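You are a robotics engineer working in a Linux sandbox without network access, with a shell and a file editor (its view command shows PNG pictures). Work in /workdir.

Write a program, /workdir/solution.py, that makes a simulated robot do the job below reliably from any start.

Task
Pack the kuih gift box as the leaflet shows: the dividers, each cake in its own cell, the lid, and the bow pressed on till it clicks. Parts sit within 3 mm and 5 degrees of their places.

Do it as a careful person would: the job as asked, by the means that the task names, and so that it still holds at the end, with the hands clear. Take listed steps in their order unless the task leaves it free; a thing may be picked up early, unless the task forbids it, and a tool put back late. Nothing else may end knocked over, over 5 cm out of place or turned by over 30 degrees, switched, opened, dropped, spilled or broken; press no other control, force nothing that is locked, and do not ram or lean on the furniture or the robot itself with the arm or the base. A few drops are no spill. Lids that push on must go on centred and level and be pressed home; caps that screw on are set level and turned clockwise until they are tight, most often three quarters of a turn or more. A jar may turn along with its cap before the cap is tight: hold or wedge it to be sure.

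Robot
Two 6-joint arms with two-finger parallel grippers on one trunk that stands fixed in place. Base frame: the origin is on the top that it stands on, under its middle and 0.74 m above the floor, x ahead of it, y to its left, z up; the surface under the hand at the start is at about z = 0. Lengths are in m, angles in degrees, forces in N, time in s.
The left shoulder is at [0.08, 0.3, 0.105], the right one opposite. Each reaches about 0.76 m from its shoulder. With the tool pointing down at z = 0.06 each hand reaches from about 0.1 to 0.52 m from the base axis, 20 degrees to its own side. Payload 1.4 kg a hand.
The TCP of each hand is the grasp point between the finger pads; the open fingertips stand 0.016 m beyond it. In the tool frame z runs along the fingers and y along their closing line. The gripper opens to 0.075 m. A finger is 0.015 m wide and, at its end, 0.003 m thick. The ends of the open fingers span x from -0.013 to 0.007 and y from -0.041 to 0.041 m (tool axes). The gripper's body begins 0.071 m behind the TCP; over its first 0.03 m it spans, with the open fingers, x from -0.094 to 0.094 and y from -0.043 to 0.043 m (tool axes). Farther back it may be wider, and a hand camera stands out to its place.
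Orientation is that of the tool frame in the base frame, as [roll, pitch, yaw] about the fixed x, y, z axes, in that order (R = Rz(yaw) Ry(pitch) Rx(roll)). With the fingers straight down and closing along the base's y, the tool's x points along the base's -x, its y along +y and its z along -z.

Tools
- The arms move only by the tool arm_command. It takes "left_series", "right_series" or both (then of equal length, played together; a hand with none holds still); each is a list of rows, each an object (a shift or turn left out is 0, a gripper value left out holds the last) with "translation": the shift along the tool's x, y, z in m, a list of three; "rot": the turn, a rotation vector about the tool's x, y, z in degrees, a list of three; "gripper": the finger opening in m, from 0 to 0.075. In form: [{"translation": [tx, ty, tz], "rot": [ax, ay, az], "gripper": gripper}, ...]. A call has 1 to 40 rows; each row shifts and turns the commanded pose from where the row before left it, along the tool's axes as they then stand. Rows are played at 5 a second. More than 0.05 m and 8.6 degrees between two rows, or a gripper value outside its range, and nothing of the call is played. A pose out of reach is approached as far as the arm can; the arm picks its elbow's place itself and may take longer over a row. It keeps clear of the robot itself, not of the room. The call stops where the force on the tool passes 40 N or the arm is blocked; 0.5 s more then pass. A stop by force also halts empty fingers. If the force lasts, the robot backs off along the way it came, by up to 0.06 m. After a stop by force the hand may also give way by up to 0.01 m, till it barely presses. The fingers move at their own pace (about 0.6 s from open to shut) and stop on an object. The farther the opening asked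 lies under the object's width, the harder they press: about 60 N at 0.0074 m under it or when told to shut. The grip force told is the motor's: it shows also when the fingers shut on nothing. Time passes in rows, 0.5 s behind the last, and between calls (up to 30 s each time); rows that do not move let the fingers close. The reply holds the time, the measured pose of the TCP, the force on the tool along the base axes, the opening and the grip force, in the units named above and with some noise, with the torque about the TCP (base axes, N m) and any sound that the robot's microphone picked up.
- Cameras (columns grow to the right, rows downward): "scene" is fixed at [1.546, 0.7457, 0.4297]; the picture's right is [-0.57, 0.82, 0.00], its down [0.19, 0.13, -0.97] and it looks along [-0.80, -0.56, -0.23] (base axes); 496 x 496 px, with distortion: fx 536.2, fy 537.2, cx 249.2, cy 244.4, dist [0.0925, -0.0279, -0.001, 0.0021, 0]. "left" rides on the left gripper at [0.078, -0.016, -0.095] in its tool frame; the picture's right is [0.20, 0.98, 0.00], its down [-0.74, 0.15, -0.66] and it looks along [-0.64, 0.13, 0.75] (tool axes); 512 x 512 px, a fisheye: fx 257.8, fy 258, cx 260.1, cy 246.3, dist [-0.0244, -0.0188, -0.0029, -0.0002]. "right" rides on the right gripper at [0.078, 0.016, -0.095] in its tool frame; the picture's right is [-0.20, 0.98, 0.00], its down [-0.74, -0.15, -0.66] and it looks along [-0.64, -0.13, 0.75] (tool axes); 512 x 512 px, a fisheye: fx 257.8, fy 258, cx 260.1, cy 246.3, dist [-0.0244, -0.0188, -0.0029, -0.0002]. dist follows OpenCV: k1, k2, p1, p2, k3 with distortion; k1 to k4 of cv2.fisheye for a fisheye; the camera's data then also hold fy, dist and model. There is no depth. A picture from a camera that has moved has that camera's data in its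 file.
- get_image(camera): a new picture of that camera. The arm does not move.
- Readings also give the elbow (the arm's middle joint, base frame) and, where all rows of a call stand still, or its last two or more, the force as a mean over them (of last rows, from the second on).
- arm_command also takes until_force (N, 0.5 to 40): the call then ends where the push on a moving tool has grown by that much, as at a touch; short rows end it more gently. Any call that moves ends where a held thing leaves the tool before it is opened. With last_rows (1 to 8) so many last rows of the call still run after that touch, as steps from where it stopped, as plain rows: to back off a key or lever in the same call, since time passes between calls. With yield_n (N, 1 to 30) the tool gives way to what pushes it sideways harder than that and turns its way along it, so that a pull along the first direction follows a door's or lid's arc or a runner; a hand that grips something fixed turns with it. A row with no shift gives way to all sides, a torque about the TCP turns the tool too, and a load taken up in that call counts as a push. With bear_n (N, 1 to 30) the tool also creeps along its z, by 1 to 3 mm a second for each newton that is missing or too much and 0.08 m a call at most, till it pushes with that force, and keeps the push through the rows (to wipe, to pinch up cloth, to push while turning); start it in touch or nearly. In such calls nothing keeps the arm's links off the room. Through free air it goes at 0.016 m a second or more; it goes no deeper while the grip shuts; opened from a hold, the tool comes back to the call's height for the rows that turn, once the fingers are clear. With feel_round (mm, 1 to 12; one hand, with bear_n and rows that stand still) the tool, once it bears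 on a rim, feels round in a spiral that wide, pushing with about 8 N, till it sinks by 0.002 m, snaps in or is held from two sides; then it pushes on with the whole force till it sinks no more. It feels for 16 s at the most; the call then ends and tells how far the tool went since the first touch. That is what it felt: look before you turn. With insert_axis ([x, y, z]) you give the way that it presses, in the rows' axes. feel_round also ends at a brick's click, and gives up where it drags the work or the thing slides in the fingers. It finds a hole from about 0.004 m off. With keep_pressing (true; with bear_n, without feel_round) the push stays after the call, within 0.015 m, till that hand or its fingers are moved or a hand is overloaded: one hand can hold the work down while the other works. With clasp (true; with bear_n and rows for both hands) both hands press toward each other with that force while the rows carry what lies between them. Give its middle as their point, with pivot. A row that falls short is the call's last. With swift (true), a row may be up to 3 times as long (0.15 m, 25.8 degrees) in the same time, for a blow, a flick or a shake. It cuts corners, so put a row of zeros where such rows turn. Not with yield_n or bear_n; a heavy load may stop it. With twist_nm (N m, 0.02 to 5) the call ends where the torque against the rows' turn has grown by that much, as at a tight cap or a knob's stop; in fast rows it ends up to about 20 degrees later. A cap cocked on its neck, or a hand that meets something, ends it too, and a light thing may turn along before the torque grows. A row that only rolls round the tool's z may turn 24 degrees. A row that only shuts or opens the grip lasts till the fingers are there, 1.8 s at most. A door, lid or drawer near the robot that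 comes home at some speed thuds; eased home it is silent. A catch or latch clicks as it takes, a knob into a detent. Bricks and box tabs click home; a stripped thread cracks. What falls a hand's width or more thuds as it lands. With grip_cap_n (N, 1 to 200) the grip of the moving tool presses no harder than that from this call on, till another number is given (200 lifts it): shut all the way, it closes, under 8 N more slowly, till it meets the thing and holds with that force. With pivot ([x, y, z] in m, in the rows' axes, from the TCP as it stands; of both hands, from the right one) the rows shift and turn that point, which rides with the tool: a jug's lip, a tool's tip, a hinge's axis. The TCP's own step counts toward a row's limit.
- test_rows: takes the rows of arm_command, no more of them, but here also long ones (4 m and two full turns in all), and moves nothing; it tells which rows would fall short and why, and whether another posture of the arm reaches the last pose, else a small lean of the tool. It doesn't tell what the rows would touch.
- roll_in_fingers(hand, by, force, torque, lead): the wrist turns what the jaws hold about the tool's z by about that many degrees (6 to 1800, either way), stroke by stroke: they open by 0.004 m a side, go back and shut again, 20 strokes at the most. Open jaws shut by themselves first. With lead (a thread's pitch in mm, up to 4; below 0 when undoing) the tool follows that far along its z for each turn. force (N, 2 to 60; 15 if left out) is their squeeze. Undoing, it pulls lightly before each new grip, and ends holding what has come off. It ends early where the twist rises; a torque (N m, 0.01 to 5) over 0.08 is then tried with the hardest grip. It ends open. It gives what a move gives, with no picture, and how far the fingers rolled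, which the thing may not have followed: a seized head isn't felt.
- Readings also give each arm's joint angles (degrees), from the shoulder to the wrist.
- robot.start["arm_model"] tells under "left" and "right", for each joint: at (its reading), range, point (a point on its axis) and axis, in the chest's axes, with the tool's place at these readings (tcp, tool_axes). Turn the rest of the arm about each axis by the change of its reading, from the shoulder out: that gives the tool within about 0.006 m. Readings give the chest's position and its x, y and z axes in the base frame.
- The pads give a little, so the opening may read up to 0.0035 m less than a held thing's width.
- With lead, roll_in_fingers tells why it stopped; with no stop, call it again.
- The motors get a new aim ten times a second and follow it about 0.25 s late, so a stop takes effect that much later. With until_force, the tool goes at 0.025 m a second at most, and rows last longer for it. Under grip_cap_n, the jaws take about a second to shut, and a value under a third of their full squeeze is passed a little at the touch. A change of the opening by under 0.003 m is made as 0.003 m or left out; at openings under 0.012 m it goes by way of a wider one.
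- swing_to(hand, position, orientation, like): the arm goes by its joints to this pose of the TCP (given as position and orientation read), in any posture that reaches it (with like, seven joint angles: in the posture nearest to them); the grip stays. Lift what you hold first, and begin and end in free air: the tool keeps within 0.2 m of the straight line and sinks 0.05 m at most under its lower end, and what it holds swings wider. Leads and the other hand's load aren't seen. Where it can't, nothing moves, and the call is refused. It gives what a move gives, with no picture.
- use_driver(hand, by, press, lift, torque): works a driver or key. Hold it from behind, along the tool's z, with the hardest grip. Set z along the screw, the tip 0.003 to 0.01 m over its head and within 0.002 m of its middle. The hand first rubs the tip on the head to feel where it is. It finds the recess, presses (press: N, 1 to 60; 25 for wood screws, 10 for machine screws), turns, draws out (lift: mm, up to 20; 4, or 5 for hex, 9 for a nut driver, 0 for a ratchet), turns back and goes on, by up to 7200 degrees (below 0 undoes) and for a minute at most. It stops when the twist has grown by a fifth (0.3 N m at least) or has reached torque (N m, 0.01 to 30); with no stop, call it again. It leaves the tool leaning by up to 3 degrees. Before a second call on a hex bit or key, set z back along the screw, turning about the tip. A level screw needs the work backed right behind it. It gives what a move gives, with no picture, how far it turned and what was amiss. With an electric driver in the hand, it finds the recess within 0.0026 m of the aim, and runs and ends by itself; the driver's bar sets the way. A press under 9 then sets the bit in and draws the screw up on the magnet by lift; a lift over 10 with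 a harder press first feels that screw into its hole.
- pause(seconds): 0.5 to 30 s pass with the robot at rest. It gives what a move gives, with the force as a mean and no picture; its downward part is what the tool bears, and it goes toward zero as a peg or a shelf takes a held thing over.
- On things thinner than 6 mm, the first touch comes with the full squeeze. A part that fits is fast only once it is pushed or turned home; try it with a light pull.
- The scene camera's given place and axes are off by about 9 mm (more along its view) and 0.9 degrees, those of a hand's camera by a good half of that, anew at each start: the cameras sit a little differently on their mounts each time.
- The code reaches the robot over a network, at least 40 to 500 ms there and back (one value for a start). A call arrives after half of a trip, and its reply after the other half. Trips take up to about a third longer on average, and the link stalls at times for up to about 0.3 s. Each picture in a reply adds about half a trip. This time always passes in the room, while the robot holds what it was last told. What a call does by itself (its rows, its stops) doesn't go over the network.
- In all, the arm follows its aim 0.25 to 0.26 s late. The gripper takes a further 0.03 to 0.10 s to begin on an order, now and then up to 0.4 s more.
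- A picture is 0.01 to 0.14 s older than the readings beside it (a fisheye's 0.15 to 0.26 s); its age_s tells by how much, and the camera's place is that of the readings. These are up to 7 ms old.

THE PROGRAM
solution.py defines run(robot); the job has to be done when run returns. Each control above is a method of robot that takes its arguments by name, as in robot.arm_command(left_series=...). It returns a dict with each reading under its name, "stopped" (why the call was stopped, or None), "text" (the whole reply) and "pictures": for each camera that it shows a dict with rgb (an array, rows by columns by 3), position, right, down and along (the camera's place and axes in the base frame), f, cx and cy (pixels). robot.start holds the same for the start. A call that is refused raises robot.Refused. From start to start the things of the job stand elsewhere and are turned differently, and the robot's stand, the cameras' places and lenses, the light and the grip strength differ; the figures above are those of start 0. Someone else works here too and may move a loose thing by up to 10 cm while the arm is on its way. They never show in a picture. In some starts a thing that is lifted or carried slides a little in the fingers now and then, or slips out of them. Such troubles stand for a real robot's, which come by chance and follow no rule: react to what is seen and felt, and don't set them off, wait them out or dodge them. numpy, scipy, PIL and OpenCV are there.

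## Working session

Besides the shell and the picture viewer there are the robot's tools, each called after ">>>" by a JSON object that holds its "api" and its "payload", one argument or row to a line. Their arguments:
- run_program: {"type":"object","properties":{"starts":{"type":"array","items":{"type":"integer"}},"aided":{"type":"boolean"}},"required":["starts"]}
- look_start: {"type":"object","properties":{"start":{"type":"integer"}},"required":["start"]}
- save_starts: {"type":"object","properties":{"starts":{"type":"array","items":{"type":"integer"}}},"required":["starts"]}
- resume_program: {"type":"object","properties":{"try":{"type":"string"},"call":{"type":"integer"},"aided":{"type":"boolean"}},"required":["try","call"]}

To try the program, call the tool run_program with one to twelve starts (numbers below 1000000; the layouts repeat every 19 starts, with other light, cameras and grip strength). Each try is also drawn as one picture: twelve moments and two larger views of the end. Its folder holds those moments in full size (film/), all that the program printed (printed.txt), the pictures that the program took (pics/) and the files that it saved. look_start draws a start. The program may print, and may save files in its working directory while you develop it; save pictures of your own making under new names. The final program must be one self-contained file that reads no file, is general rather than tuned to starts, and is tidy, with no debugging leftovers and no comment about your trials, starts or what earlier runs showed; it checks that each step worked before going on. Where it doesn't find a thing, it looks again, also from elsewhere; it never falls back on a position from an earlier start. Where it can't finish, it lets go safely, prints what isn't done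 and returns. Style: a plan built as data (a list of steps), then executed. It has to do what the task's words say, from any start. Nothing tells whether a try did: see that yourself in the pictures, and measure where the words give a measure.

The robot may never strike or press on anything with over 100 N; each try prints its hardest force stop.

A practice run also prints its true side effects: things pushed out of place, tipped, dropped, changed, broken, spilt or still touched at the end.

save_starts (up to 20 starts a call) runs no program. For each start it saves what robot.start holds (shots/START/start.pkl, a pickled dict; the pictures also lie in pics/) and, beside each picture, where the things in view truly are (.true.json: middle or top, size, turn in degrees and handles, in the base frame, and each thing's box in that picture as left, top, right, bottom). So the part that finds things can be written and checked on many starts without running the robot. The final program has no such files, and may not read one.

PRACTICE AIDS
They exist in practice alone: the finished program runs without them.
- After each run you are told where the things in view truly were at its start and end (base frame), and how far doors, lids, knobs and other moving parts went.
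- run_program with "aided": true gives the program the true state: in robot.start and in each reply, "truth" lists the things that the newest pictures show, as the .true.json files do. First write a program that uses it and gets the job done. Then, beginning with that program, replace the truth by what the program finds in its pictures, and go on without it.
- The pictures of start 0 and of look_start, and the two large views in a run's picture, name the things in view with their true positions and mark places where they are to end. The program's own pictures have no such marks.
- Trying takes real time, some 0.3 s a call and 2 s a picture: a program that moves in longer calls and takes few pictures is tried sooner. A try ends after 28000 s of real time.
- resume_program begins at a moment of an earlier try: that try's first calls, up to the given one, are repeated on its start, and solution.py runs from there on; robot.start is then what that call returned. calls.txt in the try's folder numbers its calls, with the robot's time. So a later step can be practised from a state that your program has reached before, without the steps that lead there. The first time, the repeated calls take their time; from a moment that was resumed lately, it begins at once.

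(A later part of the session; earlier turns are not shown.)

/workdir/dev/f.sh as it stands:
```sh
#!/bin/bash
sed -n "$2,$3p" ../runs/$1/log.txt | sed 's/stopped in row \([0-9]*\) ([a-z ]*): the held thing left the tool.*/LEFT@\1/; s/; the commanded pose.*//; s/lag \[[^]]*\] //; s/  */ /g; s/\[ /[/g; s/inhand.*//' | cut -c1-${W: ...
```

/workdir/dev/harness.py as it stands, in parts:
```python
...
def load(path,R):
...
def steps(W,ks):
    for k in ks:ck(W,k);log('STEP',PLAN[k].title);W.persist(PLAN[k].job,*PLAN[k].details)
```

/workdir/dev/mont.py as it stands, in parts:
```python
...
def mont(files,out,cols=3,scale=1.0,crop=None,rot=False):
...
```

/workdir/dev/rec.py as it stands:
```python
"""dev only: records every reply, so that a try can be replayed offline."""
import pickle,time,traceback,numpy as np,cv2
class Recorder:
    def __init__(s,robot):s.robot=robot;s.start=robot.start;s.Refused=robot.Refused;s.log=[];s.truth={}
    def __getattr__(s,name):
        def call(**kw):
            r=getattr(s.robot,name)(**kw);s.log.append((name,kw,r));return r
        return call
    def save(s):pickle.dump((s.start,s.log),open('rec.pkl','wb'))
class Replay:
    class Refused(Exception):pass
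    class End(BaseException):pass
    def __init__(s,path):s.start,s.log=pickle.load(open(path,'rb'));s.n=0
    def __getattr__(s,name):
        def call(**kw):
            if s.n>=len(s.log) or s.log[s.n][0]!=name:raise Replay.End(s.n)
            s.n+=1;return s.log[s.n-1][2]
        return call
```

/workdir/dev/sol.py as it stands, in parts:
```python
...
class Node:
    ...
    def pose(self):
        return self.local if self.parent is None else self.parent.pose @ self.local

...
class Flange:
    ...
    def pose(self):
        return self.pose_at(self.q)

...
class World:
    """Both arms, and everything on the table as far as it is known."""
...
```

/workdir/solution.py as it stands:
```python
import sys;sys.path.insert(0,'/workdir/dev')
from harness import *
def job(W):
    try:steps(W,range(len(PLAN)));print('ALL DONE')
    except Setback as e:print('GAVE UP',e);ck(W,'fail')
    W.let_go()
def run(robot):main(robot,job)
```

```bash
cd /workdir/dev; W=170 ./f.sh 088_start130 283 402; ls ../runs/088_start130/film
```

```text
CK 13 236
STEP put in the red cake of picture 5
WAY red cake left 2.2 tilt 35 at [3.6 -3.6 20. ]
 237 t467 r 18 p [208.2 -425.3 316.5] F [1.5 0.5 0.2] w39.8 g0.0 miss [-1.5 0.2 0.2] 0.4
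 238 t470 l 12 p [326.7 413.6 93.8] F [1.3 -2.7 10.1] w52.8 g0.1 miss [18.1 6.2 21.7] 5.4
look 76 left rc:32,46/184/2586/46 MISSED rc 
SETBACK the red cake is not seen
 240 t474 l 10 p [342.9 424.8 94.4] F [-5.4 -1.8 -2.1] w52.9 g0.1 miss [-7.7 -1.2 -7.5] 2.0
look 77 left rc:19,15/152/1780/114 MISSED rc 
 242 t477 l 4 p [331.3 425.7 113.2] F [1.1 0.3 0.2] w52.9 g0.0 miss [-2.6 -0.6 -4.8] 0.9
look 78 left rc:25,33/142/1516/114 MISSED rc 
 244 t480 l 8 p [317.4 424.8 105.7] F [3.5 1.5 1.8] w52.9 g0.1 miss [-3.2 1.1 -1.9] 0.6
look 79 left rc:0,17/142/1692/48 MISSED rc 
 246 t485 l 11 p [273.9 300. 327.5] F [0. 1.2 -2.8] w75.0 g0.0 miss [-0.3 0.5 -1.6] 0.8
look 80 left MISSED rc 
 248 t488 l 10 p [285.4 131.5 251.9] F [-1.1 1.6 -1.4] w49.9 g0.2 miss [0. -0.7 -1.6] 0.6
look 81 left MISSED rc 
 250 t492 l 9 p [165.9 45.4 251.7] F [0.3 0.1 -1. ] w30.0 g0.0 miss [0.9 1. 0.3] 0.6
look 82 left MISSED rc 
 252 t496 l 10 p [297.3 121.5 329.2] F [-0.1 -1. 0.7] w15.0 g0.1 miss [0.1 -0.3 0.2] 0.6
look 83 left MISSED rc 
 254 t501 l 12 p [334.2 351. 253.5] F [-2.4 -1. -3.5] w75.0 g0.0 miss [-0.2 1. -1.6] 0.3
look 84 left MISSED rc 
 256 t504 l 8 p [254.8 300.4 329.2] F [-0. 1.4 1. ] w75.0 g0.0 miss [0.5 0.9 0.3] 0.4
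 257 t507 r 10 p [278. -300.9 316.1] F [-0.2 -1.4 0.4] w74.8 g0.1 miss [0.3 -0.4 -0.9] 0.4
look 85 right MISSED rc 
 259 t511 r 10 p [290.5 -141.5 248. ] F [-0.4 -1.2 -1.2] w49.8 g0.1 miss [0. -0. -0.3] 0.4
look 86 right MISSED rc 
 261 t515 r 9 p [177.8 -57.8 247.4] F [1.7 1.7 2.3] w29.8 g0.1 miss [-0.3 -0.6 0. ] 0.2
look 87 right MISSED rc 
 263 t519 r 10 p [306. -130. 316.3] F [-0.2 1.6 1.3] w14.9 g0.2 miss [-0.2 -1. 0.1] 0.2
look 88 right MISSED rc 
 265 t523 r 12 p [333.5 -348.3 247.4] F [-1.2 1.3 -1.5] w75.0 g0.2 miss [-0.1 -0.8 -1.2] 0.4
look 89 right MISSED rc 
 267 t527 r 8 p [256.5 -299.8 317.5] F [0.4 -1.4 3.3] w75.0 g0.1 miss [-0.8 0.6 0.8] 0.4
 268 t530 l 12 p [479.7 141.8 206. ] F [-3.2 1.4 -2.2] w75.0 g0.1 miss [-0.2 -1.2 -2.1] 0.4
look 90 left MISSED rc 
 270 t534 l 9 p [371.8 -26.3 210.9] F [-0.1 0.7 -0.4] w49.9 g0.1 miss [-0.4 -1.3 5. ] 0.7
look 91 left MISSED rc 
 272 t539 l 14 p [507.4 339. 209.3] F [-2.9 -0.6 -2.1] w30.0 g0.1 miss [1.3 -0.4 0.1] 0.5
look 92 left MISSED rc 
 274 t544 l 19 p [201.3 -128.7 208.1] F [-0.2 2.9 -1.1] w15.0 g0.1 miss [-2.7 3.5 5.2] 0.8
look 93 left MISSED rc 
 276 t549 l 14 p [341.7 194.9 171. ] F [1.9 -1.4 1.3] w30.0 g0.1 miss [0.7 2.4 -0.5] 0.8
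look 94 left 
WAY red cake left 2.2 tilt 35 at [3.6 -3.6 20. ]
 278 t553 r 10 p [210.5 -424.8 317. ] F [1.3 1.4 0.6] w75.0 g0.1 miss [1. 0.3 0.8] 0.4
 279 t556 l 11 p [338.8 411.4 89.9] F [3.3 -3.4 6. ] w52.6 g0.1 miss [20.2 -9.1 17.7] 6.7
look 95 left rc:12,20/180/2461/39 MISSED rc 
SETBACK the red cake is not seen
 281 t560 l 9 p [337.8 445. 95.4] F [-3.1 -2. -1.5] w52.9 g0.0 miss [-5.2 0.9 -7.2] 2.1
look 96 left rc:0,0/154/1813/0 MISSED rc 
 283 t564 l 9 p [338.3 441.9 112.3] F [-1.8 -0.2 -1.4] w52.9 g0.0 miss [-5.1 1.8 -3.5] 1.9
look 97 left rc:0,0/140/1534/0 MISSED rc 
 285 t567 l 7 p [334.1 438.7 107.7] F [1.8 0.3 0.2] w52.9 g0.0 miss [-2.8 0.7 -3.4] 0.7
look 98 left rc:0,0/146/1640/0 MISSED rc 
 287 t571 l 11 p [276.5 299.4 326.9] F [0.6 -0.1 -1.6] w75.0 g0.0 miss [2. 0.1 -2.1] 0.8
look 99 left MISSED rc 
 289 t575 l 10 p [284.6 132. 249.1] F [-0. 0.8 -0.9] w49.9 g0.0 miss [-0.8 -0.2 -4.2] 0.7
look 100 left MISSED rc 
 291 t579 l 8 p [163.7 45.8 250.6] F [-0.9 2.2 -3.5] w30.0 g0.0 miss [-1.1 1.4 -0.6] 0.6
look 101 left MISSED rc 
 293 t583 l 10 p [297.1 122.6 327.7] F [-0.2 -0.8 -0.1] w15.0 g0.1 miss [-0.2 0.9 -1.2] 0.6
look 102 left MISSED rc 
 295 t587 l 12 p [336.3 349.7 253.3] F [-0.1 -0.6 -0.8] w74.8 g0.0 miss [1.6 -0.1 -1.7] 0.4
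look 103 left MISSED rc 
 297 t591 l 8 p [253.8 298.8 328.6] F [0.3 -0.3 -0.1] w74.8 g0.1 miss [-0.6 -0.6 -0.4] 0.4
 298 t593 r 10 p [278.1 -299.1 315.8] F [-0.2 -1.4 -1.6] w75.0 g0.0 miss [0.6 1.4 -1.1] 0.4
look 104 right MISSED rc 
 300 t597 r 10 p [290.2 -139.9 247.6] F [-1.2 -2. -2.6] w49.9 g0.1 miss [-0.4 1.7 -0.7] 0.2
look 105 right MISSED rc 
 302 t601 r 9 p [176.3 -58.8 249.1] F [1.3 0.3 0.6] w30.0 g0.0 miss [-1.8 -1.3 1.7] 0.3
look 106 right MISSED rc 
 304 t605 r 10 p [306.7 -131.1 315.5] F [0.6 1.5 2.8] w15.0 g0.1 miss [0.6 -1.9 -0.7] 0.2
look 107 right MISSED rc 
 306 t610 r 12 p [334.3 -348. 247.7] F [-2. 0.6 -2.1] w75.0 g0.1 miss [0.8 -0.5 -0.9] 0.3
look 108 right MISSED rc 
 308 t613 r 8 p [256.7 -299. 317.3] F [0.8 -1.3 1.7] w75.0 g0.1 miss [-0.5 1.5 0.8] 0.5
 309 t616 l 12 p [479.6 143.1 205.7] F [-3.4 1.6 -2.1] w74.8 g0.1 miss [-0.4 0.2 -2.3] 0.6
look 109 left MISSED rc 
 311 t620 l 9 p [372.8 -25.2 208.2] F [-1.1 1.3 -1.4] w49.9 g0.0 miss [0.3 -0.1 2.4] 0.6
look 110 left MISSED rc 
 313 t625 l 14 p [505.8 340.7 204.9] F [2.7 0.3 1.7] w29.8 g0.0 miss [-0.7 1.3 -4.2] 0.8
look 111 left MISSED rc 
 315 t631 l 19 p [203. -131.8 207.4] F [-0.1 1.9 -1.2] w14.9 g0.1 miss [-1. 0.5 4.7] 0.9
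look 112 left MISSED rc 
 317 t636 l 14 p [340.5 193.6 171.2] F [1.9 -0.8 0.9] w29.8 g0.0 miss [-0.6 1.2 -0.2] 0.5
look 113 left MISSED rc 
 319 t640 l 8 p [265.7 79.8 168.7] F [-0.2 1.1 -0.9] w14.9 g0.1 miss [-2.6 0.6 -0.8] 0.6
look 114 left MISSED rc 
 321 t644 l 11 p [359.6 328.2 170.8] F [-1.9 -1.1 -2.1] w74.5 g0.0 miss [-0.1 1.4 -1.3] 0.9
look 115 left MISSED rc 
 323 t648 l 8 p [317.6 455.7 172.2] F [-1.2 -1.3 -0.7] w30.4 g0.1 miss [-2. -0.5 0.3] 0.3
look 116 left MISSED rc 
 325 t654 l 20 p [449.7 -103.9 166.9] F [-0.8 1.3 -0.2] w50.5 g0.0 miss [-1. -1.7 1.8] 0.1
look 117 left MISSED rc 
 327 t659 l 17 p [254.3 298.9 327. ] F [-0. -0.9 -1.1] w50.5 g0.1 miss [-0.3 0.1 -1.9] 0.3
 328 t662 r 12 p [481.6 -148.7 194.1] F [-3.9 -1.9 -2.3] w75.0 g0.1 miss [-1.8 -1.2 -2.5] 0.5
look 118 right MISSED rc 
 330 t666 r 9 p [381.3 16.1 195.1] F [-1.9 -2.7 -3.2] w49.9 g0.1 miss [0.2 0.1 -0.8] 0.3
look 119 right MISSED rc 
 332 t671 r 14 p [508.8 -339.8 195.4] F [2.7 0.1 0.9] w30.0 g0.1 miss [1.6 -1.9 -1.2] 0.5
look 120 right 
WAY red cake right 1.9 tilt 35 at [1.3 -4.9 20. ]
 334 t674 l 8 p [236. 388.1 329.2] F [-0.2 -0.4 -1.9] w50.5 g0.0 miss [0.2 0.6 0.3] 0.5
 335 t677 r 10 p [546.7 -498.2 77.1] F [-2. 1.1 0.3] w52.9 g0.0 miss [-1.2 -1.2 2.1] 0.2
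look 121 right rc:83,95/164/2107/107 
 337 t680 r 7 p [560.8 -501.8 38.2] F [-3. -0.1 -0.2] w52.9 g0.0 miss [-0.4 0.5 -0.2] 0.5
look 122 right rc:85,98/122/2155/109 
 339 t683 r 4 p [563. -500.7 23.9] F [-3.7 1.4 0.7] w52.9 g0.0 miss [-0.6 0.6 -0. ] 0.3
 340 t684 r 3 p [564.4 -501.6 23.8] F [1.3 -0.8 0.7] w52.9 g0.1 miss [0.7 -0.6 -0.1] 0.2
 341 t686 r 2 p [563.9 -501.5 23.1] F [-2. 0.5 -0. ] w40.9 g0.1 
 342 t688 r 5 p [564.2 -501.7 22.6] F [-1.7 0.7 0.1] w31.3 g1.2 
 343 t690 r 8 p [563.5 -500.7 69.7] F [-0.3 -0.1 -1.3] w25.5 g0.1 LEFT@8
SETBACK the hand was stopped
 344 t692 r 4 p [563.6 -500.6 69.2] F [-0.1 0.2 0.3] w25.5 g0.1 
 345 t694 r 7 p [564. -500.9 118. ] F [-6.7 1.5 -2.9] w25.5 g0.0 miss [0.6 -0.1 -1.1] 0.1
 346 t696 r 4 p [535.3 -512.1 117.5] F [-7.5 3.8 -3.3] w25.5 g0.1 miss [0.2 -1.3 -1.5] 0.2
look 123 right rc:100,100/138/1469/102 
WAY red cake right 2.2 tilt 42 at [1.4 -5.3 19.6]
00_0s.png
01_38s.png
02_76s.png
03_138s.png
04_208s.png
05_298s.png
06_411s.png
07_564s.png
08_731s.png
09_905s.png
10_1059s.png
11_1116s.png
```

```bash
cd /workdir/dev; sed -n 1,62p ../runs/088_start130/log.txt | grep -v "^ *[0-9]* t" | cut -c1-260; ls ../shots | wc -l; ls ../shots | tr '\n' ' '; cat mont.py
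```

```text
CK 0 0
STEP lift the hands
CK 1 2
STEP find everything
look 1 left   
look 2 left   
look 3 left   
look 4 left   
look 5 left   
look 6 right   
look 7 right   
look 8 right   
look 9 right   
look 10 right   
RESURVEY [np.float64(0.79), np.float64(0.86)] [-3.  0. -1.] [ 1.5  0.7 -1.6]
look 11 left   
look 12 left   
look 13 left   
look 14 left   
look 15 left   
look 16 right   
look 17 right   
look 18 right   
look 19 right   
look 20 right   
look 21 left   
look 22 left   
look 23 left   
look 24 left   
look 25 left   
CK 2 56
19
0 1 10 11 12 13 14 15 16 17 18 2 3 4 5 6 7 8 9 import sys,cv2,numpy as np
def mont(files,out,cols=3,scale=1.0,crop=None,rot=False):
    ims=[]
    for f in files:
        im=cv2.imread(f) if isinstance(f,str) else f
        if crop: im=im[crop[1]:crop[3],crop[0]:crop[2]]
        if rot: im=im[::-1,::-1]
        im=cv2.resize(im,None,fx=scale,fy=scale,interpolation=cv2.INTER_CUBIC if scale>1 else cv2.INTER_AREA)
        if isinstance(f,str): cv2.putText(im,f.split('/')[-1][:-4],(3,14),0,.5,(255,255,0),1)
        ims.append(im)
    H=max(i.shape[0] for i in ims);W=max(i.shape[1] for i in ims)
    ims=[np.pad(i,((0,H-i.shape[0]),(0,W-i.shape[1]),(0,0))) for i in ims]
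    cols=min(cols,len(ims))
    while len(ims)%cols: ims.append(ims[0]*0)
    cv2.imwrite(out,np.vstack([np.hstack(ims[i:i+cols]) for i in range(0,len(ims),cols)]))
if __name__=='__main__':
    import argparse
    a=argparse.ArgumentParser();a.add_argument('f',nargs='+');a.add_argument('-c',type=int,default=3);a.add_argument('-s',type=float,default=1);a.add_argument('-k',type=int,nargs=4);a.add_argument('-r',action='store_true');a.add_argument('-o',default='/workdir/dev/v.png')
    a=a.parse_args();mont(a.f,a.o,a.c,a.s,a.k,a.r)
```

```bash
cd /workdir/dev; python3 mont.py $(for i in $(seq 0 18); do ls ../shots/$i/pics/*scene.png | head -1; done) -c 5 -s 0.62 -k 0 60 496 440; cat harness.py | head -90; cat rl.py
```

```text
"""dev: runs a function on a Packer with logging, drawn pictures, checkpoints and a recording."""
import sys,os,time,traceback,pickle,copy;sys.path.insert(0,'/workdir/dev')
import sol,dbg,cv2,numpy as np
from sol import *
from rec import Recorder,Replay
np.set_printoptions(precision=1,suppress=True,linewidth=200)
U=spread(1,1,1,1,1,1)
AGE=sol.PICTURE_AGE;sol.PICTURE_AGE=0
PARTS=DIVIDERS+CAKES+[LID,BOW]
LOG=[];CFG=dict(out='.',draw=True,base=0)
def log(*a):LOG.append(' '.join(str(x) for x in a))
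def say(*a):log(*a);print(*a)
def calls(R):return CFG['base']+(len(R.log) if isinstance(R,Recorder) else R.n)
def patch(cls,name):
    def deco(f):
        old=getattr(cls,name);old=getattr(old,'orig',old)
        def new(s,*a,**k):return f(old,s,*a,**k)
        new.orig=old;setattr(cls,name,new)
    return deco
@patch(World,'look')
def _(f,W,arm,*wanted):
    r=f(W,arm,*wanted)
    log('look',W.looks,arm.side,dbg.tracks(W,wanted) if wanted else '','MISSED '+','.join(dbg.short(t) for t in W.things if t.missed) if any(t.missed for t in W.things) else '', 'inhand %s'%(untwist(arm.held.local)/U) if arm.held else '')
    if CFG['draw']:cv2.imwrite(f"{CFG['out']}/L{W.looks:03d}.jpg",dbg.draw(W,arm,sol),[1,88])
    return r
@patch(World,'forget')
def _(f,W):
    if W.looks:say('RESURVEY',[round(np.mean(a.merits or [0]),2) for a in W.arms],*[a.flange.errors[3:6]/DEG for a in W.arms])
    f(W)
@patch(World,'judge')
def _(f,W,arm,node,*a):
    m=f(W,arm,node,*a);node.latest=dbg.Brief(m);return m
@patch(Arm,'send')
def _(f,a,poses,grip=None,**kw):
    try:r=f(a,poses,grip,**kw);return r
    except Exception as e:r=repr(e);raise
    finally:
        if 'r' in locals():
            e=a.told(a.reply)
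            ex=[x for x in a.reply['text'].split('\n') if not x.startswith(('left','right','time','chest'))]
            log(' ',calls(a.robot),'t%.0f'%a.reply['time'],a.side[0],len(poses),'p',a.pose[:3,3]*1e3,'lag',(poses[-1]-e)[:3,3]*1e3,'F',a.force,'w%.1f g%.1f'%(a.opening*1e3,a.reply[a.side+'_grip_force']),r or '',' '.join(ex)[:200])
@patch(Arm,'follow')
def _(f,a,path,stride,**kw):
    r=f(a,path,stride,**kw);g=a.chain.tool(np.array(path[-1]));e=a.chain.tool(a.q)
    LOG[-1]+=' miss %s %.1f'%((e-g)[:3,3]*1e3,sol.apart(e,g)[1]/DEG);return r
@patch(Setback,'__init__')
def _(f,e,*a):
    f(e,*a);log('SETBACK',a[0])
class P(pickle.Pickler):
    def persistent_id(s,o):
        if isinstance(o,(Recorder,Replay)):return 'robot'
        if isinstance(o,(View,Match)):return 'none'
        if isinstance(o,Shape):return 'none'
        if isinstance(o,Part):return PARTS.index(o) if o in PARTS else None
        if isinstance(o,dict) and 'pictures' in o:return 'reply'
def ck(W,name):
    log('CK',name,calls(W.robot))
    with open(f"{CFG['out']}/ck_{name}.pkl",'wb') as f:P(f).dump((calls(W.robot),W))
def load(path,R):
    class Un(pickle.Unpickler):
        def persistent_load(s,i):return PARTS[i] if isinstance(i,int) else dict(robot=R,none=None,reply=R.start)[i]
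    CFG['base'],W=Un(open(path,'rb')).load()
    for t in W.things:t.shape,t.bulk,t.family=(TOPS if t.parent is W.box and t.kind in TOPS else SHAPES)[t.kind],BULKS[t.kind],t.kind.split()[-1]
    W.setbacks=0
    if isinstance(W.belief.members,list):W.belief.members=dict.fromkeys(W.belief.members)
    for a in W.arms:a.merits=getattr(a,'merits',[])
    for t in W.things:t.home=getattr(t,'home',None);t.taken_at=getattr(t,'taken_at',t.home);t.seen=t.seen or -2;t.taken_from=getattr(t,'taken_from',None)
    for t in W.things:t.period=PERIODS.get(t.kind,90)*DEG
    for a in W.arms:a.shunned=getattr(a,'shunned',[])
    return W
def main(robot,job,out='.',resume=None):
    CFG.update(out=out,base=0);LOG.clear();sol.PICTURE_AGE=0 if isinstance(robot,Replay) else AGE
    R=robot if isinstance(robot,Replay) else Recorder(robot);W=load('/workdir/runs/'+resume,R) if resume else Packer(R);t0=time.time()
    try:job(W)
    except Replay.End as e:print('replay ends at',e)
    except Exception:
        print(traceback.format_exc()[-(60 if 'too many' in traceback.format_exc()[-40:] else 500):])
    if R is not robot and 'truth' in robot.start and len(W.packed)>9:
        import score
        try:say(score.score(robot.get_image(camera='scene')['truth']))
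        except Exception as e:print('no score',repr(e))
    print('real %.0fs cpu %.0fs looks %d calls %d'%(time.time()-t0,time.process_time(),W.looks,calls(R)))
    open(out+'/log.txt','w').write('\n'.join(LOG)+'\n')
    if R is not robot:R.save();ck(W,'end')
    return W
def err(W,way):return untwist(inv(W.box.pose@way.place)@way.thing.pose)/U
@patch(Packer,'way')
def _(f,W,step,things=None):
    w=f(W,step,things)
    if things is None:log('WAY',step.kind,w and '%s %.1f tilt %.0f at %s'%(w.arm.side,w.cost,np.arccos(-w.grasp[2,2])/DEG,w.grasp[:3,3]*1e3))
"""rl.py RUN k look0 look1: replays a try from checkpoint k with the current code, as far as the calls agree."""
from harness import *
import os,re
run,k,a,b=sys.argv[1],sys.argv[2],int(sys.argv[3]),int(sys.argv[4])
R=Replay(f'/workdir/runs/{run}/rec.pkl');W=load(f'/workdir/runs/{run}/ck_{k}.pkl',R)
m=re.search(r"resume='(.*?)'",open(f'/workdir/runs/{run}/solution.py').read())
first=int(re.search(r'CK \w+ (\d+)',open(f'/workdir/runs/{run}/log.txt').read()).group(1)) if m else 0
R.n=CFG['base']-first;CFG.update(base=first,out='/tmp/rp');os.makedirs('/tmp/rp',exist_ok=True)
old=World.look
def look(W,arm,*w):
    r=old(W,arm,*w)
    if W.looks>=b:raise Replay.End()
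    return r
World.look=look
try:steps(W,range(int(k),len(PLAN)))
except (Replay.End,Setback) as e:print('end',e)
for l in LOG:
    if not l.startswith(' ') and not(l.startswith('look') and int(l.split()[1])<a):print(l[:200])
```

View /workdir/dev/v.png

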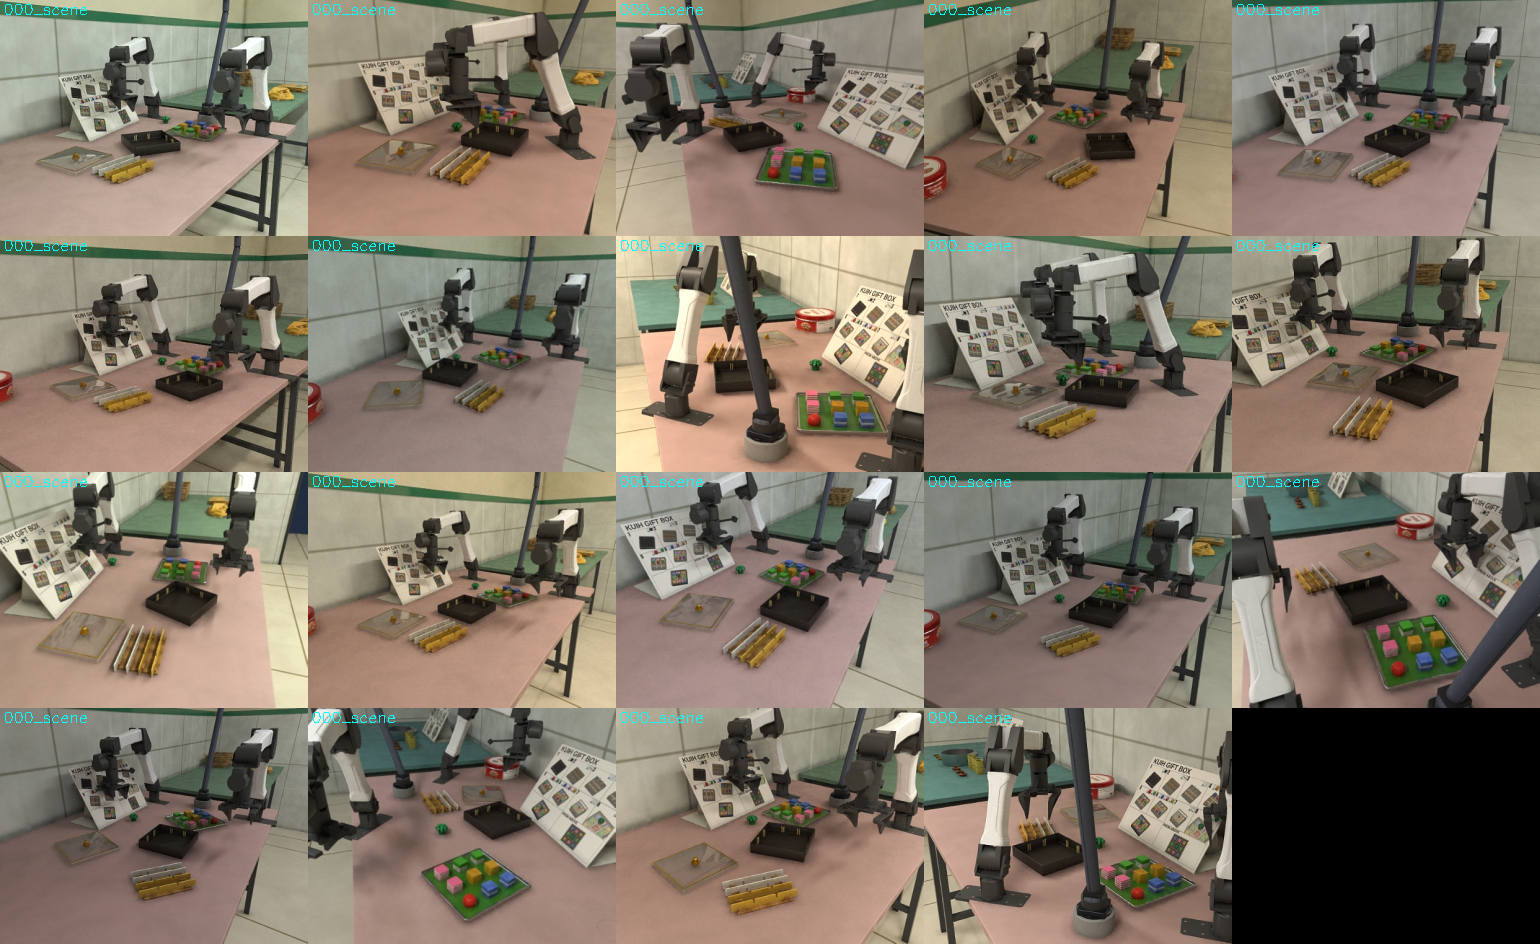

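```bash
cd /workdir/dev; R=../runs/088_start130; python3 mont.py $R/L011.jpg $R/L012.jpg $R/L015.jpg $R/L021.jpg $R/L076.jpg $R/L094.jpg -c 3 -s 0.9; sed -n 90,140p harness.py; cat dbg.py | head -60
```

```text
    if things is None:log('WAY',step.kind,w and '%s %.1f tilt %.0f at %s'%(w.arm.side,w.cost,np.arccos(-w.grasp[2,2])/DEG,w.grasp[:3,3]*1e3))
    return w
@patch(Packer,'sits')
def _(f,W,step,*a):
    t=W.packed.get(step)
    if t is None or t.parent is not W.box:return f(W,step,*a)
    last=[t.pose];put=t.put
    t.put=lambda *x:(last.append(t.pose),put(*x))
    try:r=f(W,step,*a)
    finally:del t.put
    T=inv(W.seat(t,step.place))@(last[-1] if len(last)>1 else t.pose)
    log('SITS',step.kind,r,T[:3,3]*1e3,'%.1f %.1f'%(np.arccos(min(T[2,2],1))/DEG,wrap(yaw_of(T),np.pi/2)/DEG));return r
@patch(Packer,'stand')
def _(f,W,steps,*a):
    t=time.process_time();r=f(W,steps,*a)
    log('STAND',len(steps),r and '%s %s %.0f -> %s %.0f rel %.0f'%(r[0].arm.side,r[0].path[0,:2,3]*1e3,yaw_of(r[0].path[0])/DEG,r[0].path[-1,:2,3]*1e3,yaw_of(r[0].path[-1])/DEG,r[1]/DEG),'%.0fs'%(time.process_time()-t));return r
def told(h):return h and '%s %s turn %.0f tilt %.0f at %s by %s'%(dbg.short(h.thing),h.arm.side,yaw_of(inv(h.path[0])@h.path[-1])/DEG,np.arccos(-h.poses[0,2,2])/DEG,h.grasp[:2,3]*1e3,(h.path[-1]-h.path[0])[:2,3]*1e3)
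@patch(Packer,'lid_haul')
def _(f,W,*but):
    h=f(W,*but);log('HAUL',len(but),'lack %.0f'%(1e3*W.lid_lack(W.lid.pose)),told(h));return h
@patch(Packer,'tugs')
def _(f,W,*but):
    hs=f(W,*but);log('TUGS',len(but),np.array([1e3*W.too_far(d.pose) for d in W.contents(W.rack)]),' | '.join(told(h) for h in hs));return hs
def steps(W,ks):
    for k in ks:ck(W,k);log('STEP',PLAN[k].title);W.persist(PLAN[k].job,*PLAN[k].details)
import numpy as np,cv2
def short(t):return ''.join(w[0] for w in t.kind.split()) if ' ' in t.kind else t.kind
def tracks(W,only=None):return ' '.join('%s:%d,%d/%d/%d/%d'%(short(t),t.latest.share*100,getattr(t.latest,'crisp',0)*100,t.latest.length,t.latest.area,t.latest.agrees*100) for t in (only or W.things) if hasattr(t,'latest') and t.latest.length>0)
def draw(W,a,S,scale=2):
    v=a.view;im=cv2.resize((255*np.clip(v.image[...,::-1]/255.,0,1)**.8).astype(np.uint8),None,fx=scale,fy=scale,interpolation=cv2.INTER_CUBIC)
    for t in W.found():
        pose=S.inv(a.camera.pose)@t.pose;o=S.Outline(v,t.shape,pose,a.scene(W.found(t)))
        for p in v.project(S.apply(pose,o.points)):
            cv2.circle(im,tuple(int(x) for x in np.round(((p+.5)*scale-.5)*16)),12,(255,255,0) if t.seen==W.looks else (0,0,255),-1,cv2.LINE_AA,4)
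    return im[::-1,::-1].copy()
class Brief:
    def __init__(s,m):s.crisp,s.share,s.length,s.area,s.agrees=m.crisp,m.share,m.length,m.area,m.agrees
```

View /workdir/dev/v.png

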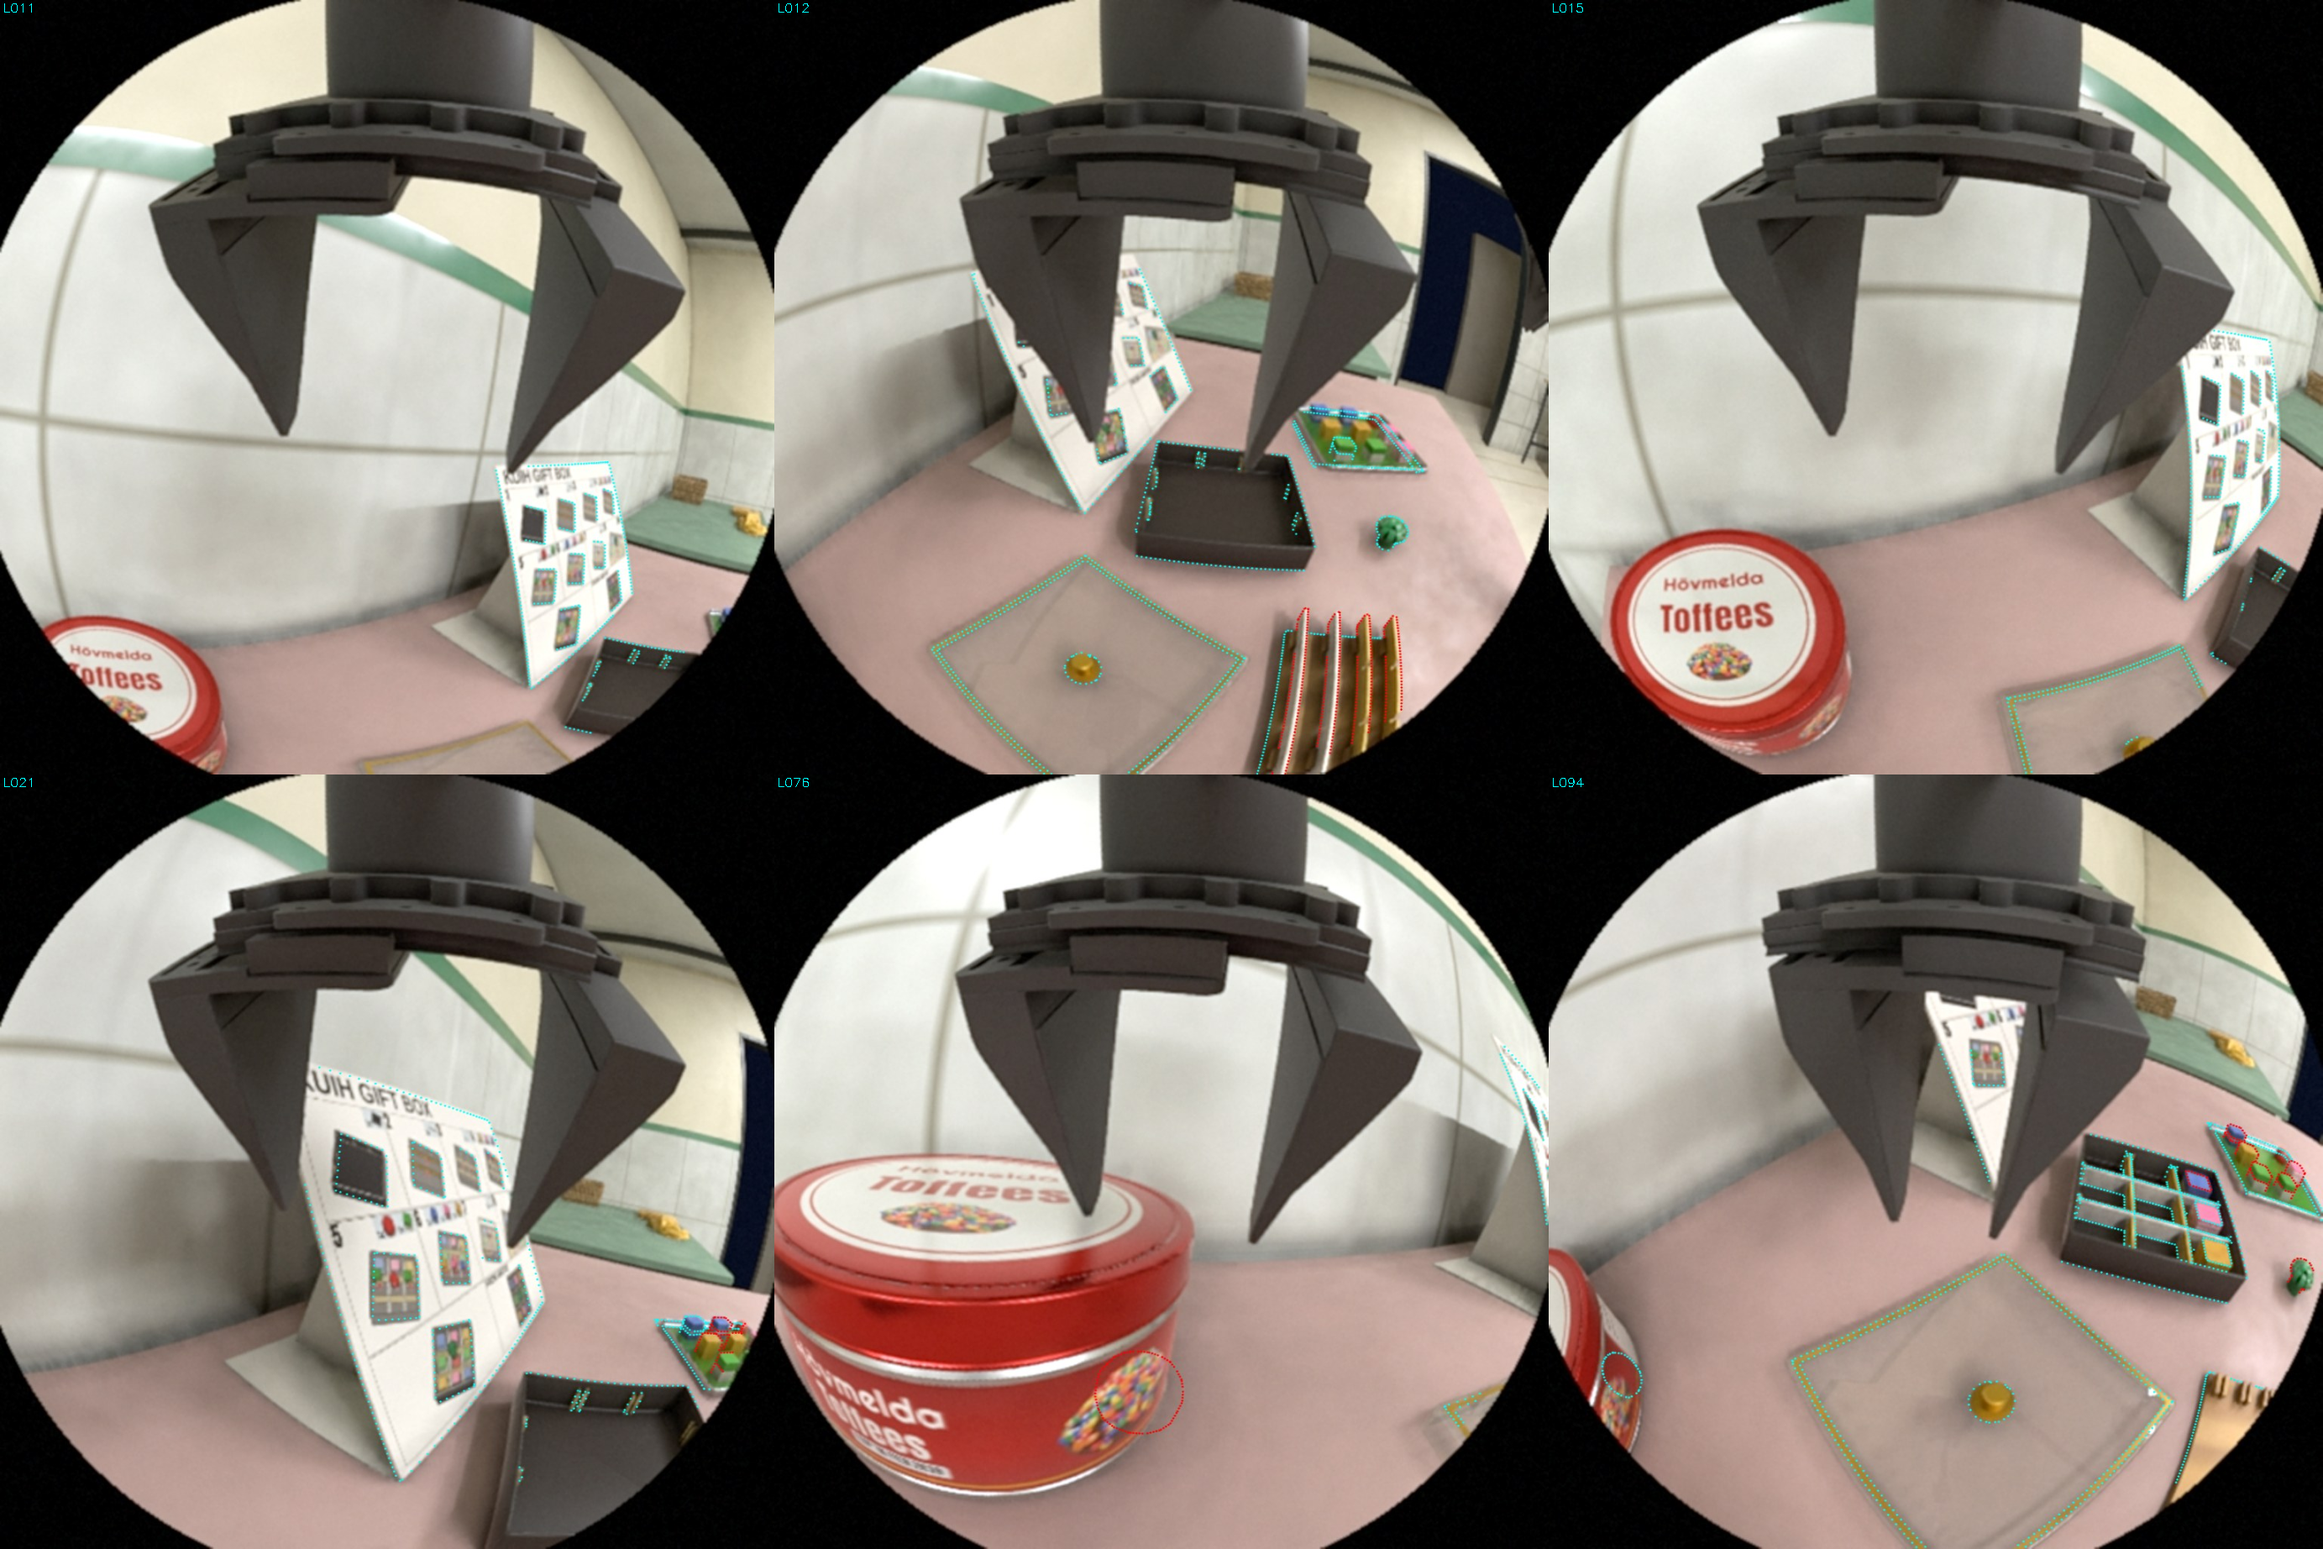

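```bash
cd /workdir/dev; cat rec.py; sed -n 1,210p src/a_geometry.py | grep -n "^def \|^class \|    def " ; sed -n '/^class Shape/,$p' src/a_geometry.py; cat fp.py; cat b.sh; cat snap.py | head -40
```

```text
"""dev only: records every reply, so that a try can be replayed offline."""
import pickle,time,traceback,numpy as np,cv2
class Recorder:
    def __init__(s,robot):s.robot=robot;s.start=robot.start;s.Refused=robot.Refused;s.log=[];s.truth={}
    def __getattr__(s,name):
        def call(**kw):
            r=getattr(s.robot,name)(**kw);s.log.append((name,kw,r));return r
        return call
    def save(s):pickle.dump((s.start,s.log),open('rec.pkl','wb'))
class Replay:
    class Refused(Exception):pass
    class End(BaseException):pass
    def __init__(s,path):s.start,s.log=pickle.load(open(path,'rb'));s.n=0
    def __getattr__(s,name):
        def call(**kw):
            if s.n>=len(s.log) or s.log[s.n][0]!=name:raise Replay.End(s.n)
            s.n+=1;return s.log[s.n-1][2]
        return call
28:def frame(p=(0, 0, 0), R=np.eye(3)):
36:def about(axis, angle):
46:def shift(x=0., y=0., z=0.):
50:def flat(x, y, yaw=0., z=0.):
54:def yaw_of(T):
58:def inv(T):
63:def apply(T, points):
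68:def twist(x):
74:def untwist(T):
78:def apart(a, b):
84:def adjoint(T):
91:def norm(v):
95:def unit(v):
99:def wrap(angle, period=2 * np.pi):
103:def spread(*values):
108:def covariance(sigma):
115:class Shape:
118:    def __init__(self, solids):
139:    def hit(self, eye, rays):
151:    def gap(self, pose, balls):
161:    def squeezed(self, axis, scale):
166:    def laden(self, load):
172:    def balls(self):
179:def carry(T, balls):
184:def between(start, end, parts):
191:def brick(xs, ys, zs):
195:def lathe(profile, sides=16):
202:def slab(half, corner, zs):
208:def fourfold(solids):
class Shape:
    """A union of convex solids, each given as (stuff, corners in mm[, whether its outline is used])."""

    def __init__(self, solids):
        self.solids = solids
        self.stuff = np.array([STUFF.index(solid[0]) for solid in solids])
        self.corners = [np.array(solid[1], float) * MM for solid in solids]
        planes, edges, owners = [], [], []
        for k, (solid, V) in enumerate(zip(solids, self.corners)):
            hull = ConvexHull(V)
            planes.append(np.unique(hull.equations.round(6) + 0., axis=0))
            for i, (triangle, neighbours) in enumerate(zip(hull.simplices, hull.neighbors)):
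                for corner, j in enumerate(neighbours):
                    a, b = hull.equations[[i, j], :3]
                    if j > i and a @ b < .9999:
                        edges.append([*V[np.delete(triangle, corner)], a, b])
                        owners.append(k)
        self.planes = np.array([np.resize(p, (max(map(len, planes)), 4)) for p in planes])
        self.edges, self.owners = np.array(edges), np.array(owners)
        self.traced = np.array([len(solid) < 3 or solid[2] for solid in solids])
        every = np.concatenate(self.corners)
        self.low, self.high = every.min(0), every.max(0)
        self.middle, self.radius = (self.low + self.high) / 2, norm(self.high - self.low) / 2

    def hit(self, eye, rays):
        """How far along each ray the shape begins (inf if it is missed), and the stuff met there."""
        far, stuff = np.full(len(rays), np.inf), np.zeros(len(rays), int)
        near = norm(np.cross(self.middle - eye, unit(rays))) < self.radius
        if near.any():
            slope = np.tensordot(rays[near], self.planes[..., :3], (1, 2))
            t = -(self.planes @ np.r_[eye, 1]) / np.where(slope == 0, 1e-12, slope)
            enter, leave = np.where(slope < 0, t, 0).max(-1), np.where(slope >= 0, t, np.inf).min(-1)
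            enter = np.where((enter < leave) & (enter > 0), enter, np.inf)
            far[near], stuff[near] = enter.min(1), self.stuff[enter.argmin(1)]
        return far, stuff

    def gap(self, pose, balls):
        """The least room between the shape and each set of balls (x, y, z, radius), never overstated."""
        local = (balls[..., :3] - pose[:3, 3]) @ pose[:3, :3]
        far = norm(np.maximum(abs(local - self.middle) - (self.high - self.low) / 2, 0))
        near = far < balls[..., 3] + .03
        if near.any():
            sides = (np.tensordot(local[near], self.planes[..., :3], (1, 2)) + self.planes[..., 3]).max(-1).min(-1)
            far[near] = np.where(far[near] > 0, np.maximum(far[near], sides), sides)
        return (far - balls[..., 3]).min(-1)

    def squeezed(self, axis, scale):
        """The shape as it is when it has given way along an axis."""
        squeeze = np.eye(3) + (scale - 1) * np.outer(axis, axis)
        return Shape([(stuff, np.array(corners) @ squeeze, *rest) for stuff, corners, *rest in self.solids])

    def laden(self, load):
        """The shape together with a load of others: (shape, pose)."""
        return Shape(self.solids + [(stuff, apply(pose, np.array(corners) * MM) / MM, *rest)
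                                    for shape, pose in load for stuff, corners, *rest in shape.solids])

    def balls(self):
        """Small balls strung along the shape's edges."""
        points = np.concatenate([np.linspace(a, b, int(norm(b - a) / .015) + 2) for a, b in self.edges[:, :2]])
        points = points[np.unique((points / .008).round(), axis=0, return_index=True)[1]]
        return np.insert(points, 3, MM, 1)


def carry(T, balls):
    centres = apply(T, balls[:, :3])
    return np.concatenate([centres, np.broadcast_to(balls[:, 3:], centres.shape[:-1] + (1,))], -1)


def between(start, end, parts):
    """Poses at these parts of the straight way from one pose to another."""
    parts = np.asarray(parts, float)[:, None]
    turn = twist(parts * untwist(frame(R=end[:3, :3] @ start[:3, :3].T)))[:, :3, :3]
    return frame(start[:3, 3] + parts * (end - start)[:3, 3], turn @ start[:3, :3])


def brick(xs, ys, zs):
    return list(itertools.product(xs, ys, zs))


def lathe(profile, sides=16):
    """Corners of a round solid with this (radius, height) profile."""
    angles = np.arange(sides) * 2 * np.pi / sides
    grow = 2 / (1 + np.cos(np.pi / sides))
    return [(grow * r * np.cos(a), grow * r * np.sin(a), z) for r, z in profile for a in angles]


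def slab(half, corner, zs):
    """Corners of a square layer with cut corners."""
    return [(sx * x, sy * y, z) for sx, sy, z in brick((1, -1), (1, -1), zs)
            for x, y in ((half, half - corner), (half - corner, half))]


def fourfold(solids):
    return [(stuff, apply(about(2, k * np.pi / 2), corners), *rest)
            for k in range(4) for stuff, corners, *rest in solids]
"""fp.py RUN REC nlooks: replays a plain try's pictures (poses taken from the camera's data)."""
from harness import *
import glob,json
from PIL import Image
run,rec,N=sys.argv[1],sys.argv[2],int(sys.argv[3]);rng=np.random.default_rng(int(os.environ.get('SEED',0)));V=int(os.environ.get('V',1))
start=pickle.load(open(rec,'rb'));start=start[0] if isinstance(start,tuple) else start
def pic(f):
    d=json.load(open(f[:-3]+'json'));d['rgb']=np.array(Image.open(f).convert('RGB'));return d
def cam(d):return frame(d['position'],Rotation.from_matrix(np.array([d['right'],d['down'],d['along']]).T).as_matrix())
files=[f for f in sorted(glob.glob(f'/workdir/runs/{run}/pics/*.png')) if '000_' not in f]
M=int(os.environ.get('M',999))
class Fake(Replay):
    def __init__(s):
        s.start=start;s.n=0;s.k=0;s.W=None;s.reply=dict(start)
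    def arm_command(s,**kw):
        side='left' if 'left_series' in kw else 'right';rows=kw[side+'_series'];a=s.W.arms[side=='right'];T=a.aim
        r=dict(s.reply)
        for row in rows:
            T=T@twist(np.r_[row['translation'],np.array(row['rot'])*DEG])
            if 'gripper' in row:r[side+'_width']=min(.075,row['gripper']+rng.normal()*.0003)
        s.set(r,side,T);r['stopped']=None;r['text']='';s.reply=r;return r
    def set(s,r,side,T):
        r[side+'_position']=T[:3,3];r[side+'_orientation']=Rotation.from_matrix(T[:3,:3]).as_euler('xyz',degrees=True)
    def get_image(s,camera):
        if s.k>=N or camera not in files[s.k%M]:raise Replay.End(s.k)
        d=pic(files[s.k%M]);s.k+=1;a=s.W.arms[camera=='right']
        T=cam(d)@inv(cam(start['pictures'][camera]))@a.told(start)@twist(rng.normal(size=6)*spread(.1,.1,.1,.05,.05,.05))
        log('PIC',files[(s.k-1)%M][-14:],'off %.0f mm'%(1e3*norm((T-a.chain.tool(a.q))[:3,3])))
        s.set(s.reply,camera,T);a.moved(a.chain.joints(T));return dict(pictures={camera:d})
R=Fake();W=R.W=Packer(R);CFG.update(out='/tmp/rp');os.makedirs('/tmp/rp',exist_ok=True)
if os.environ.get("G"):W.arms[0].flange.errors=np.r_[0,.2,-.3,eval(os.environ["G"]),.05,.055,.3]*DEG
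old=World.look
def look(W,arm,*w):
    r=old(W,arm,*w)
    log('TR',dbg.tracks(W));log('AT',' '.join('%s %.0f,%.0f,%.0f'%(dbg.short(t),*(t.pose[:2,3]*1e3),yaw_of(t.pose)/DEG) for t in W.things[:6] if t.found))
    log('ERR',arm.flange.errors[:6]/DEG,untwist(arm.flange.base.local)/U,untwist(arm.camera.local)/U);return r
World.look=look
try:steps(W,range(2 if M<999 else len(PLAN)))
except (Replay.End,Setback) as e:print('end',e)
for l in LOG:
    if V and not l.startswith(' '):print(l[:330])
print(*[a.flange.errors[:6]/DEG for a in W.arms],[l for l in LOG if l.startswith('AT')][-1])
#!/bin/bash
export OMP_NUM_THREADS=1 OPENBLAS_NUM_THREADS=1
python3 bench.py $1 0/2 "$2" $3 > /tmp/s1.txt 2>&1 & python3 bench.py $1 1/2 "$2" $3 > /tmp/s2.txt 2>&1; wait; cat /tmp/s1.txt /tmp/s2.txt | tail -5; python3 ba.py $1 1
"""snap.py RUN...: replays each step of a try and keeps the world as it was before every look at wanted things."""
from harness import *
os.makedirs('/workdir/snap',exist_ok=True);os.makedirs('/tmp/rp',exist_ok=True)
old=World.look;Packer.sits=Packer.sits.orig
for run in sys.argv[1:]:
    R=Replay(f'/workdir/runs/{run}/rec.pkl');count=0
    def look(W,arm,*w):
        global count
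        if w and R.n<len(R.log) and R.log[R.n][0]=='get_image' and R.log[R.n][1]['camera']==arm.side:
            r=R.log[R.n][2];count+=1
            with open(f'/workdir/snap/{run}_{W.looks+1:03d}.pkl','wb') as f:
                pickle.dump((dict(pictures={arm.side:r['pictures'][arm.side]}),r.get('truth'),arm.side,[W.things.index(t) for t in w]),f);P(f).dump((0,W))
        return old(W,arm,*w)
    World.look=look
    import re;first=int(re.search(r'CK \w+ (\d+)',open(f'/workdir/runs/{run}/log.txt').read()).group(1))
    for k in range(int(os.environ.get('K0',2)),len(PLAN)):
        if not os.path.exists(f'/workdir/runs/{run}/ck_{k}.pkl'):continue
        W=load(f'/workdir/runs/{run}/ck_{k}.pkl',R);R.n=CFG['base']-first;CFG.update(base=0,out='/tmp/rp',draw=False);LOG.clear()
        try:W.persist(PLAN[k].job,*PLAN[k].details)
        except (Replay.End,Setback) as e:pass
    print(run,count,flush=True)
```

```bash
cd /workdir/dev; cat > tin.py <<'E'
from harness import *
R=Replay('/workdir/runs/088_start130/rec.pkl');os.makedirs('/tmp/rp',exist_ok=True)
keep={}
old=World.look
def look(W,arm,*w):
    r=old(W,arm,*w);keep[W.looks]=(arm.view.image.copy(),arm.camera.pose.copy(),arm.view.focus,arm.view.centre,arm.view.bend,W.leaflet.pose)
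    if W.looks in(25,79):raise Replay.End()
    return r
World.look=look
for k in (1,13):
    W=load(f'/workdir/runs/088_start130/ck_{k}.pkl',R);R.n=CFG['base'];CFG.update(base=0,out='/tmp/rp',draw=False)
    try:steps(W,[k])
    except Replay.End:pass
pickle.dump({k:keep[k] for k in (11,15,76,77,78,79,23,25)},open('/tmp/tin.pkl','wb'))
E
python3 tin.py; python3 - <<'E'
import pickle,cv2,numpy as np
from mont import mont
K=pickle.load(open('/tmp/tin.pkl','rb'))
mont([K[k][0][...,::-1].clip(0,255).astype('uint8') for k in (15,77,78,79)],'v.png',2,1.5)
E
```

```text
RESURVEY [np.float64(0.79), np.float64(0.86)] [-3.  0. -1.] [ 1.5  0.7 -1.6]
Setback: the red cake is not seen
```

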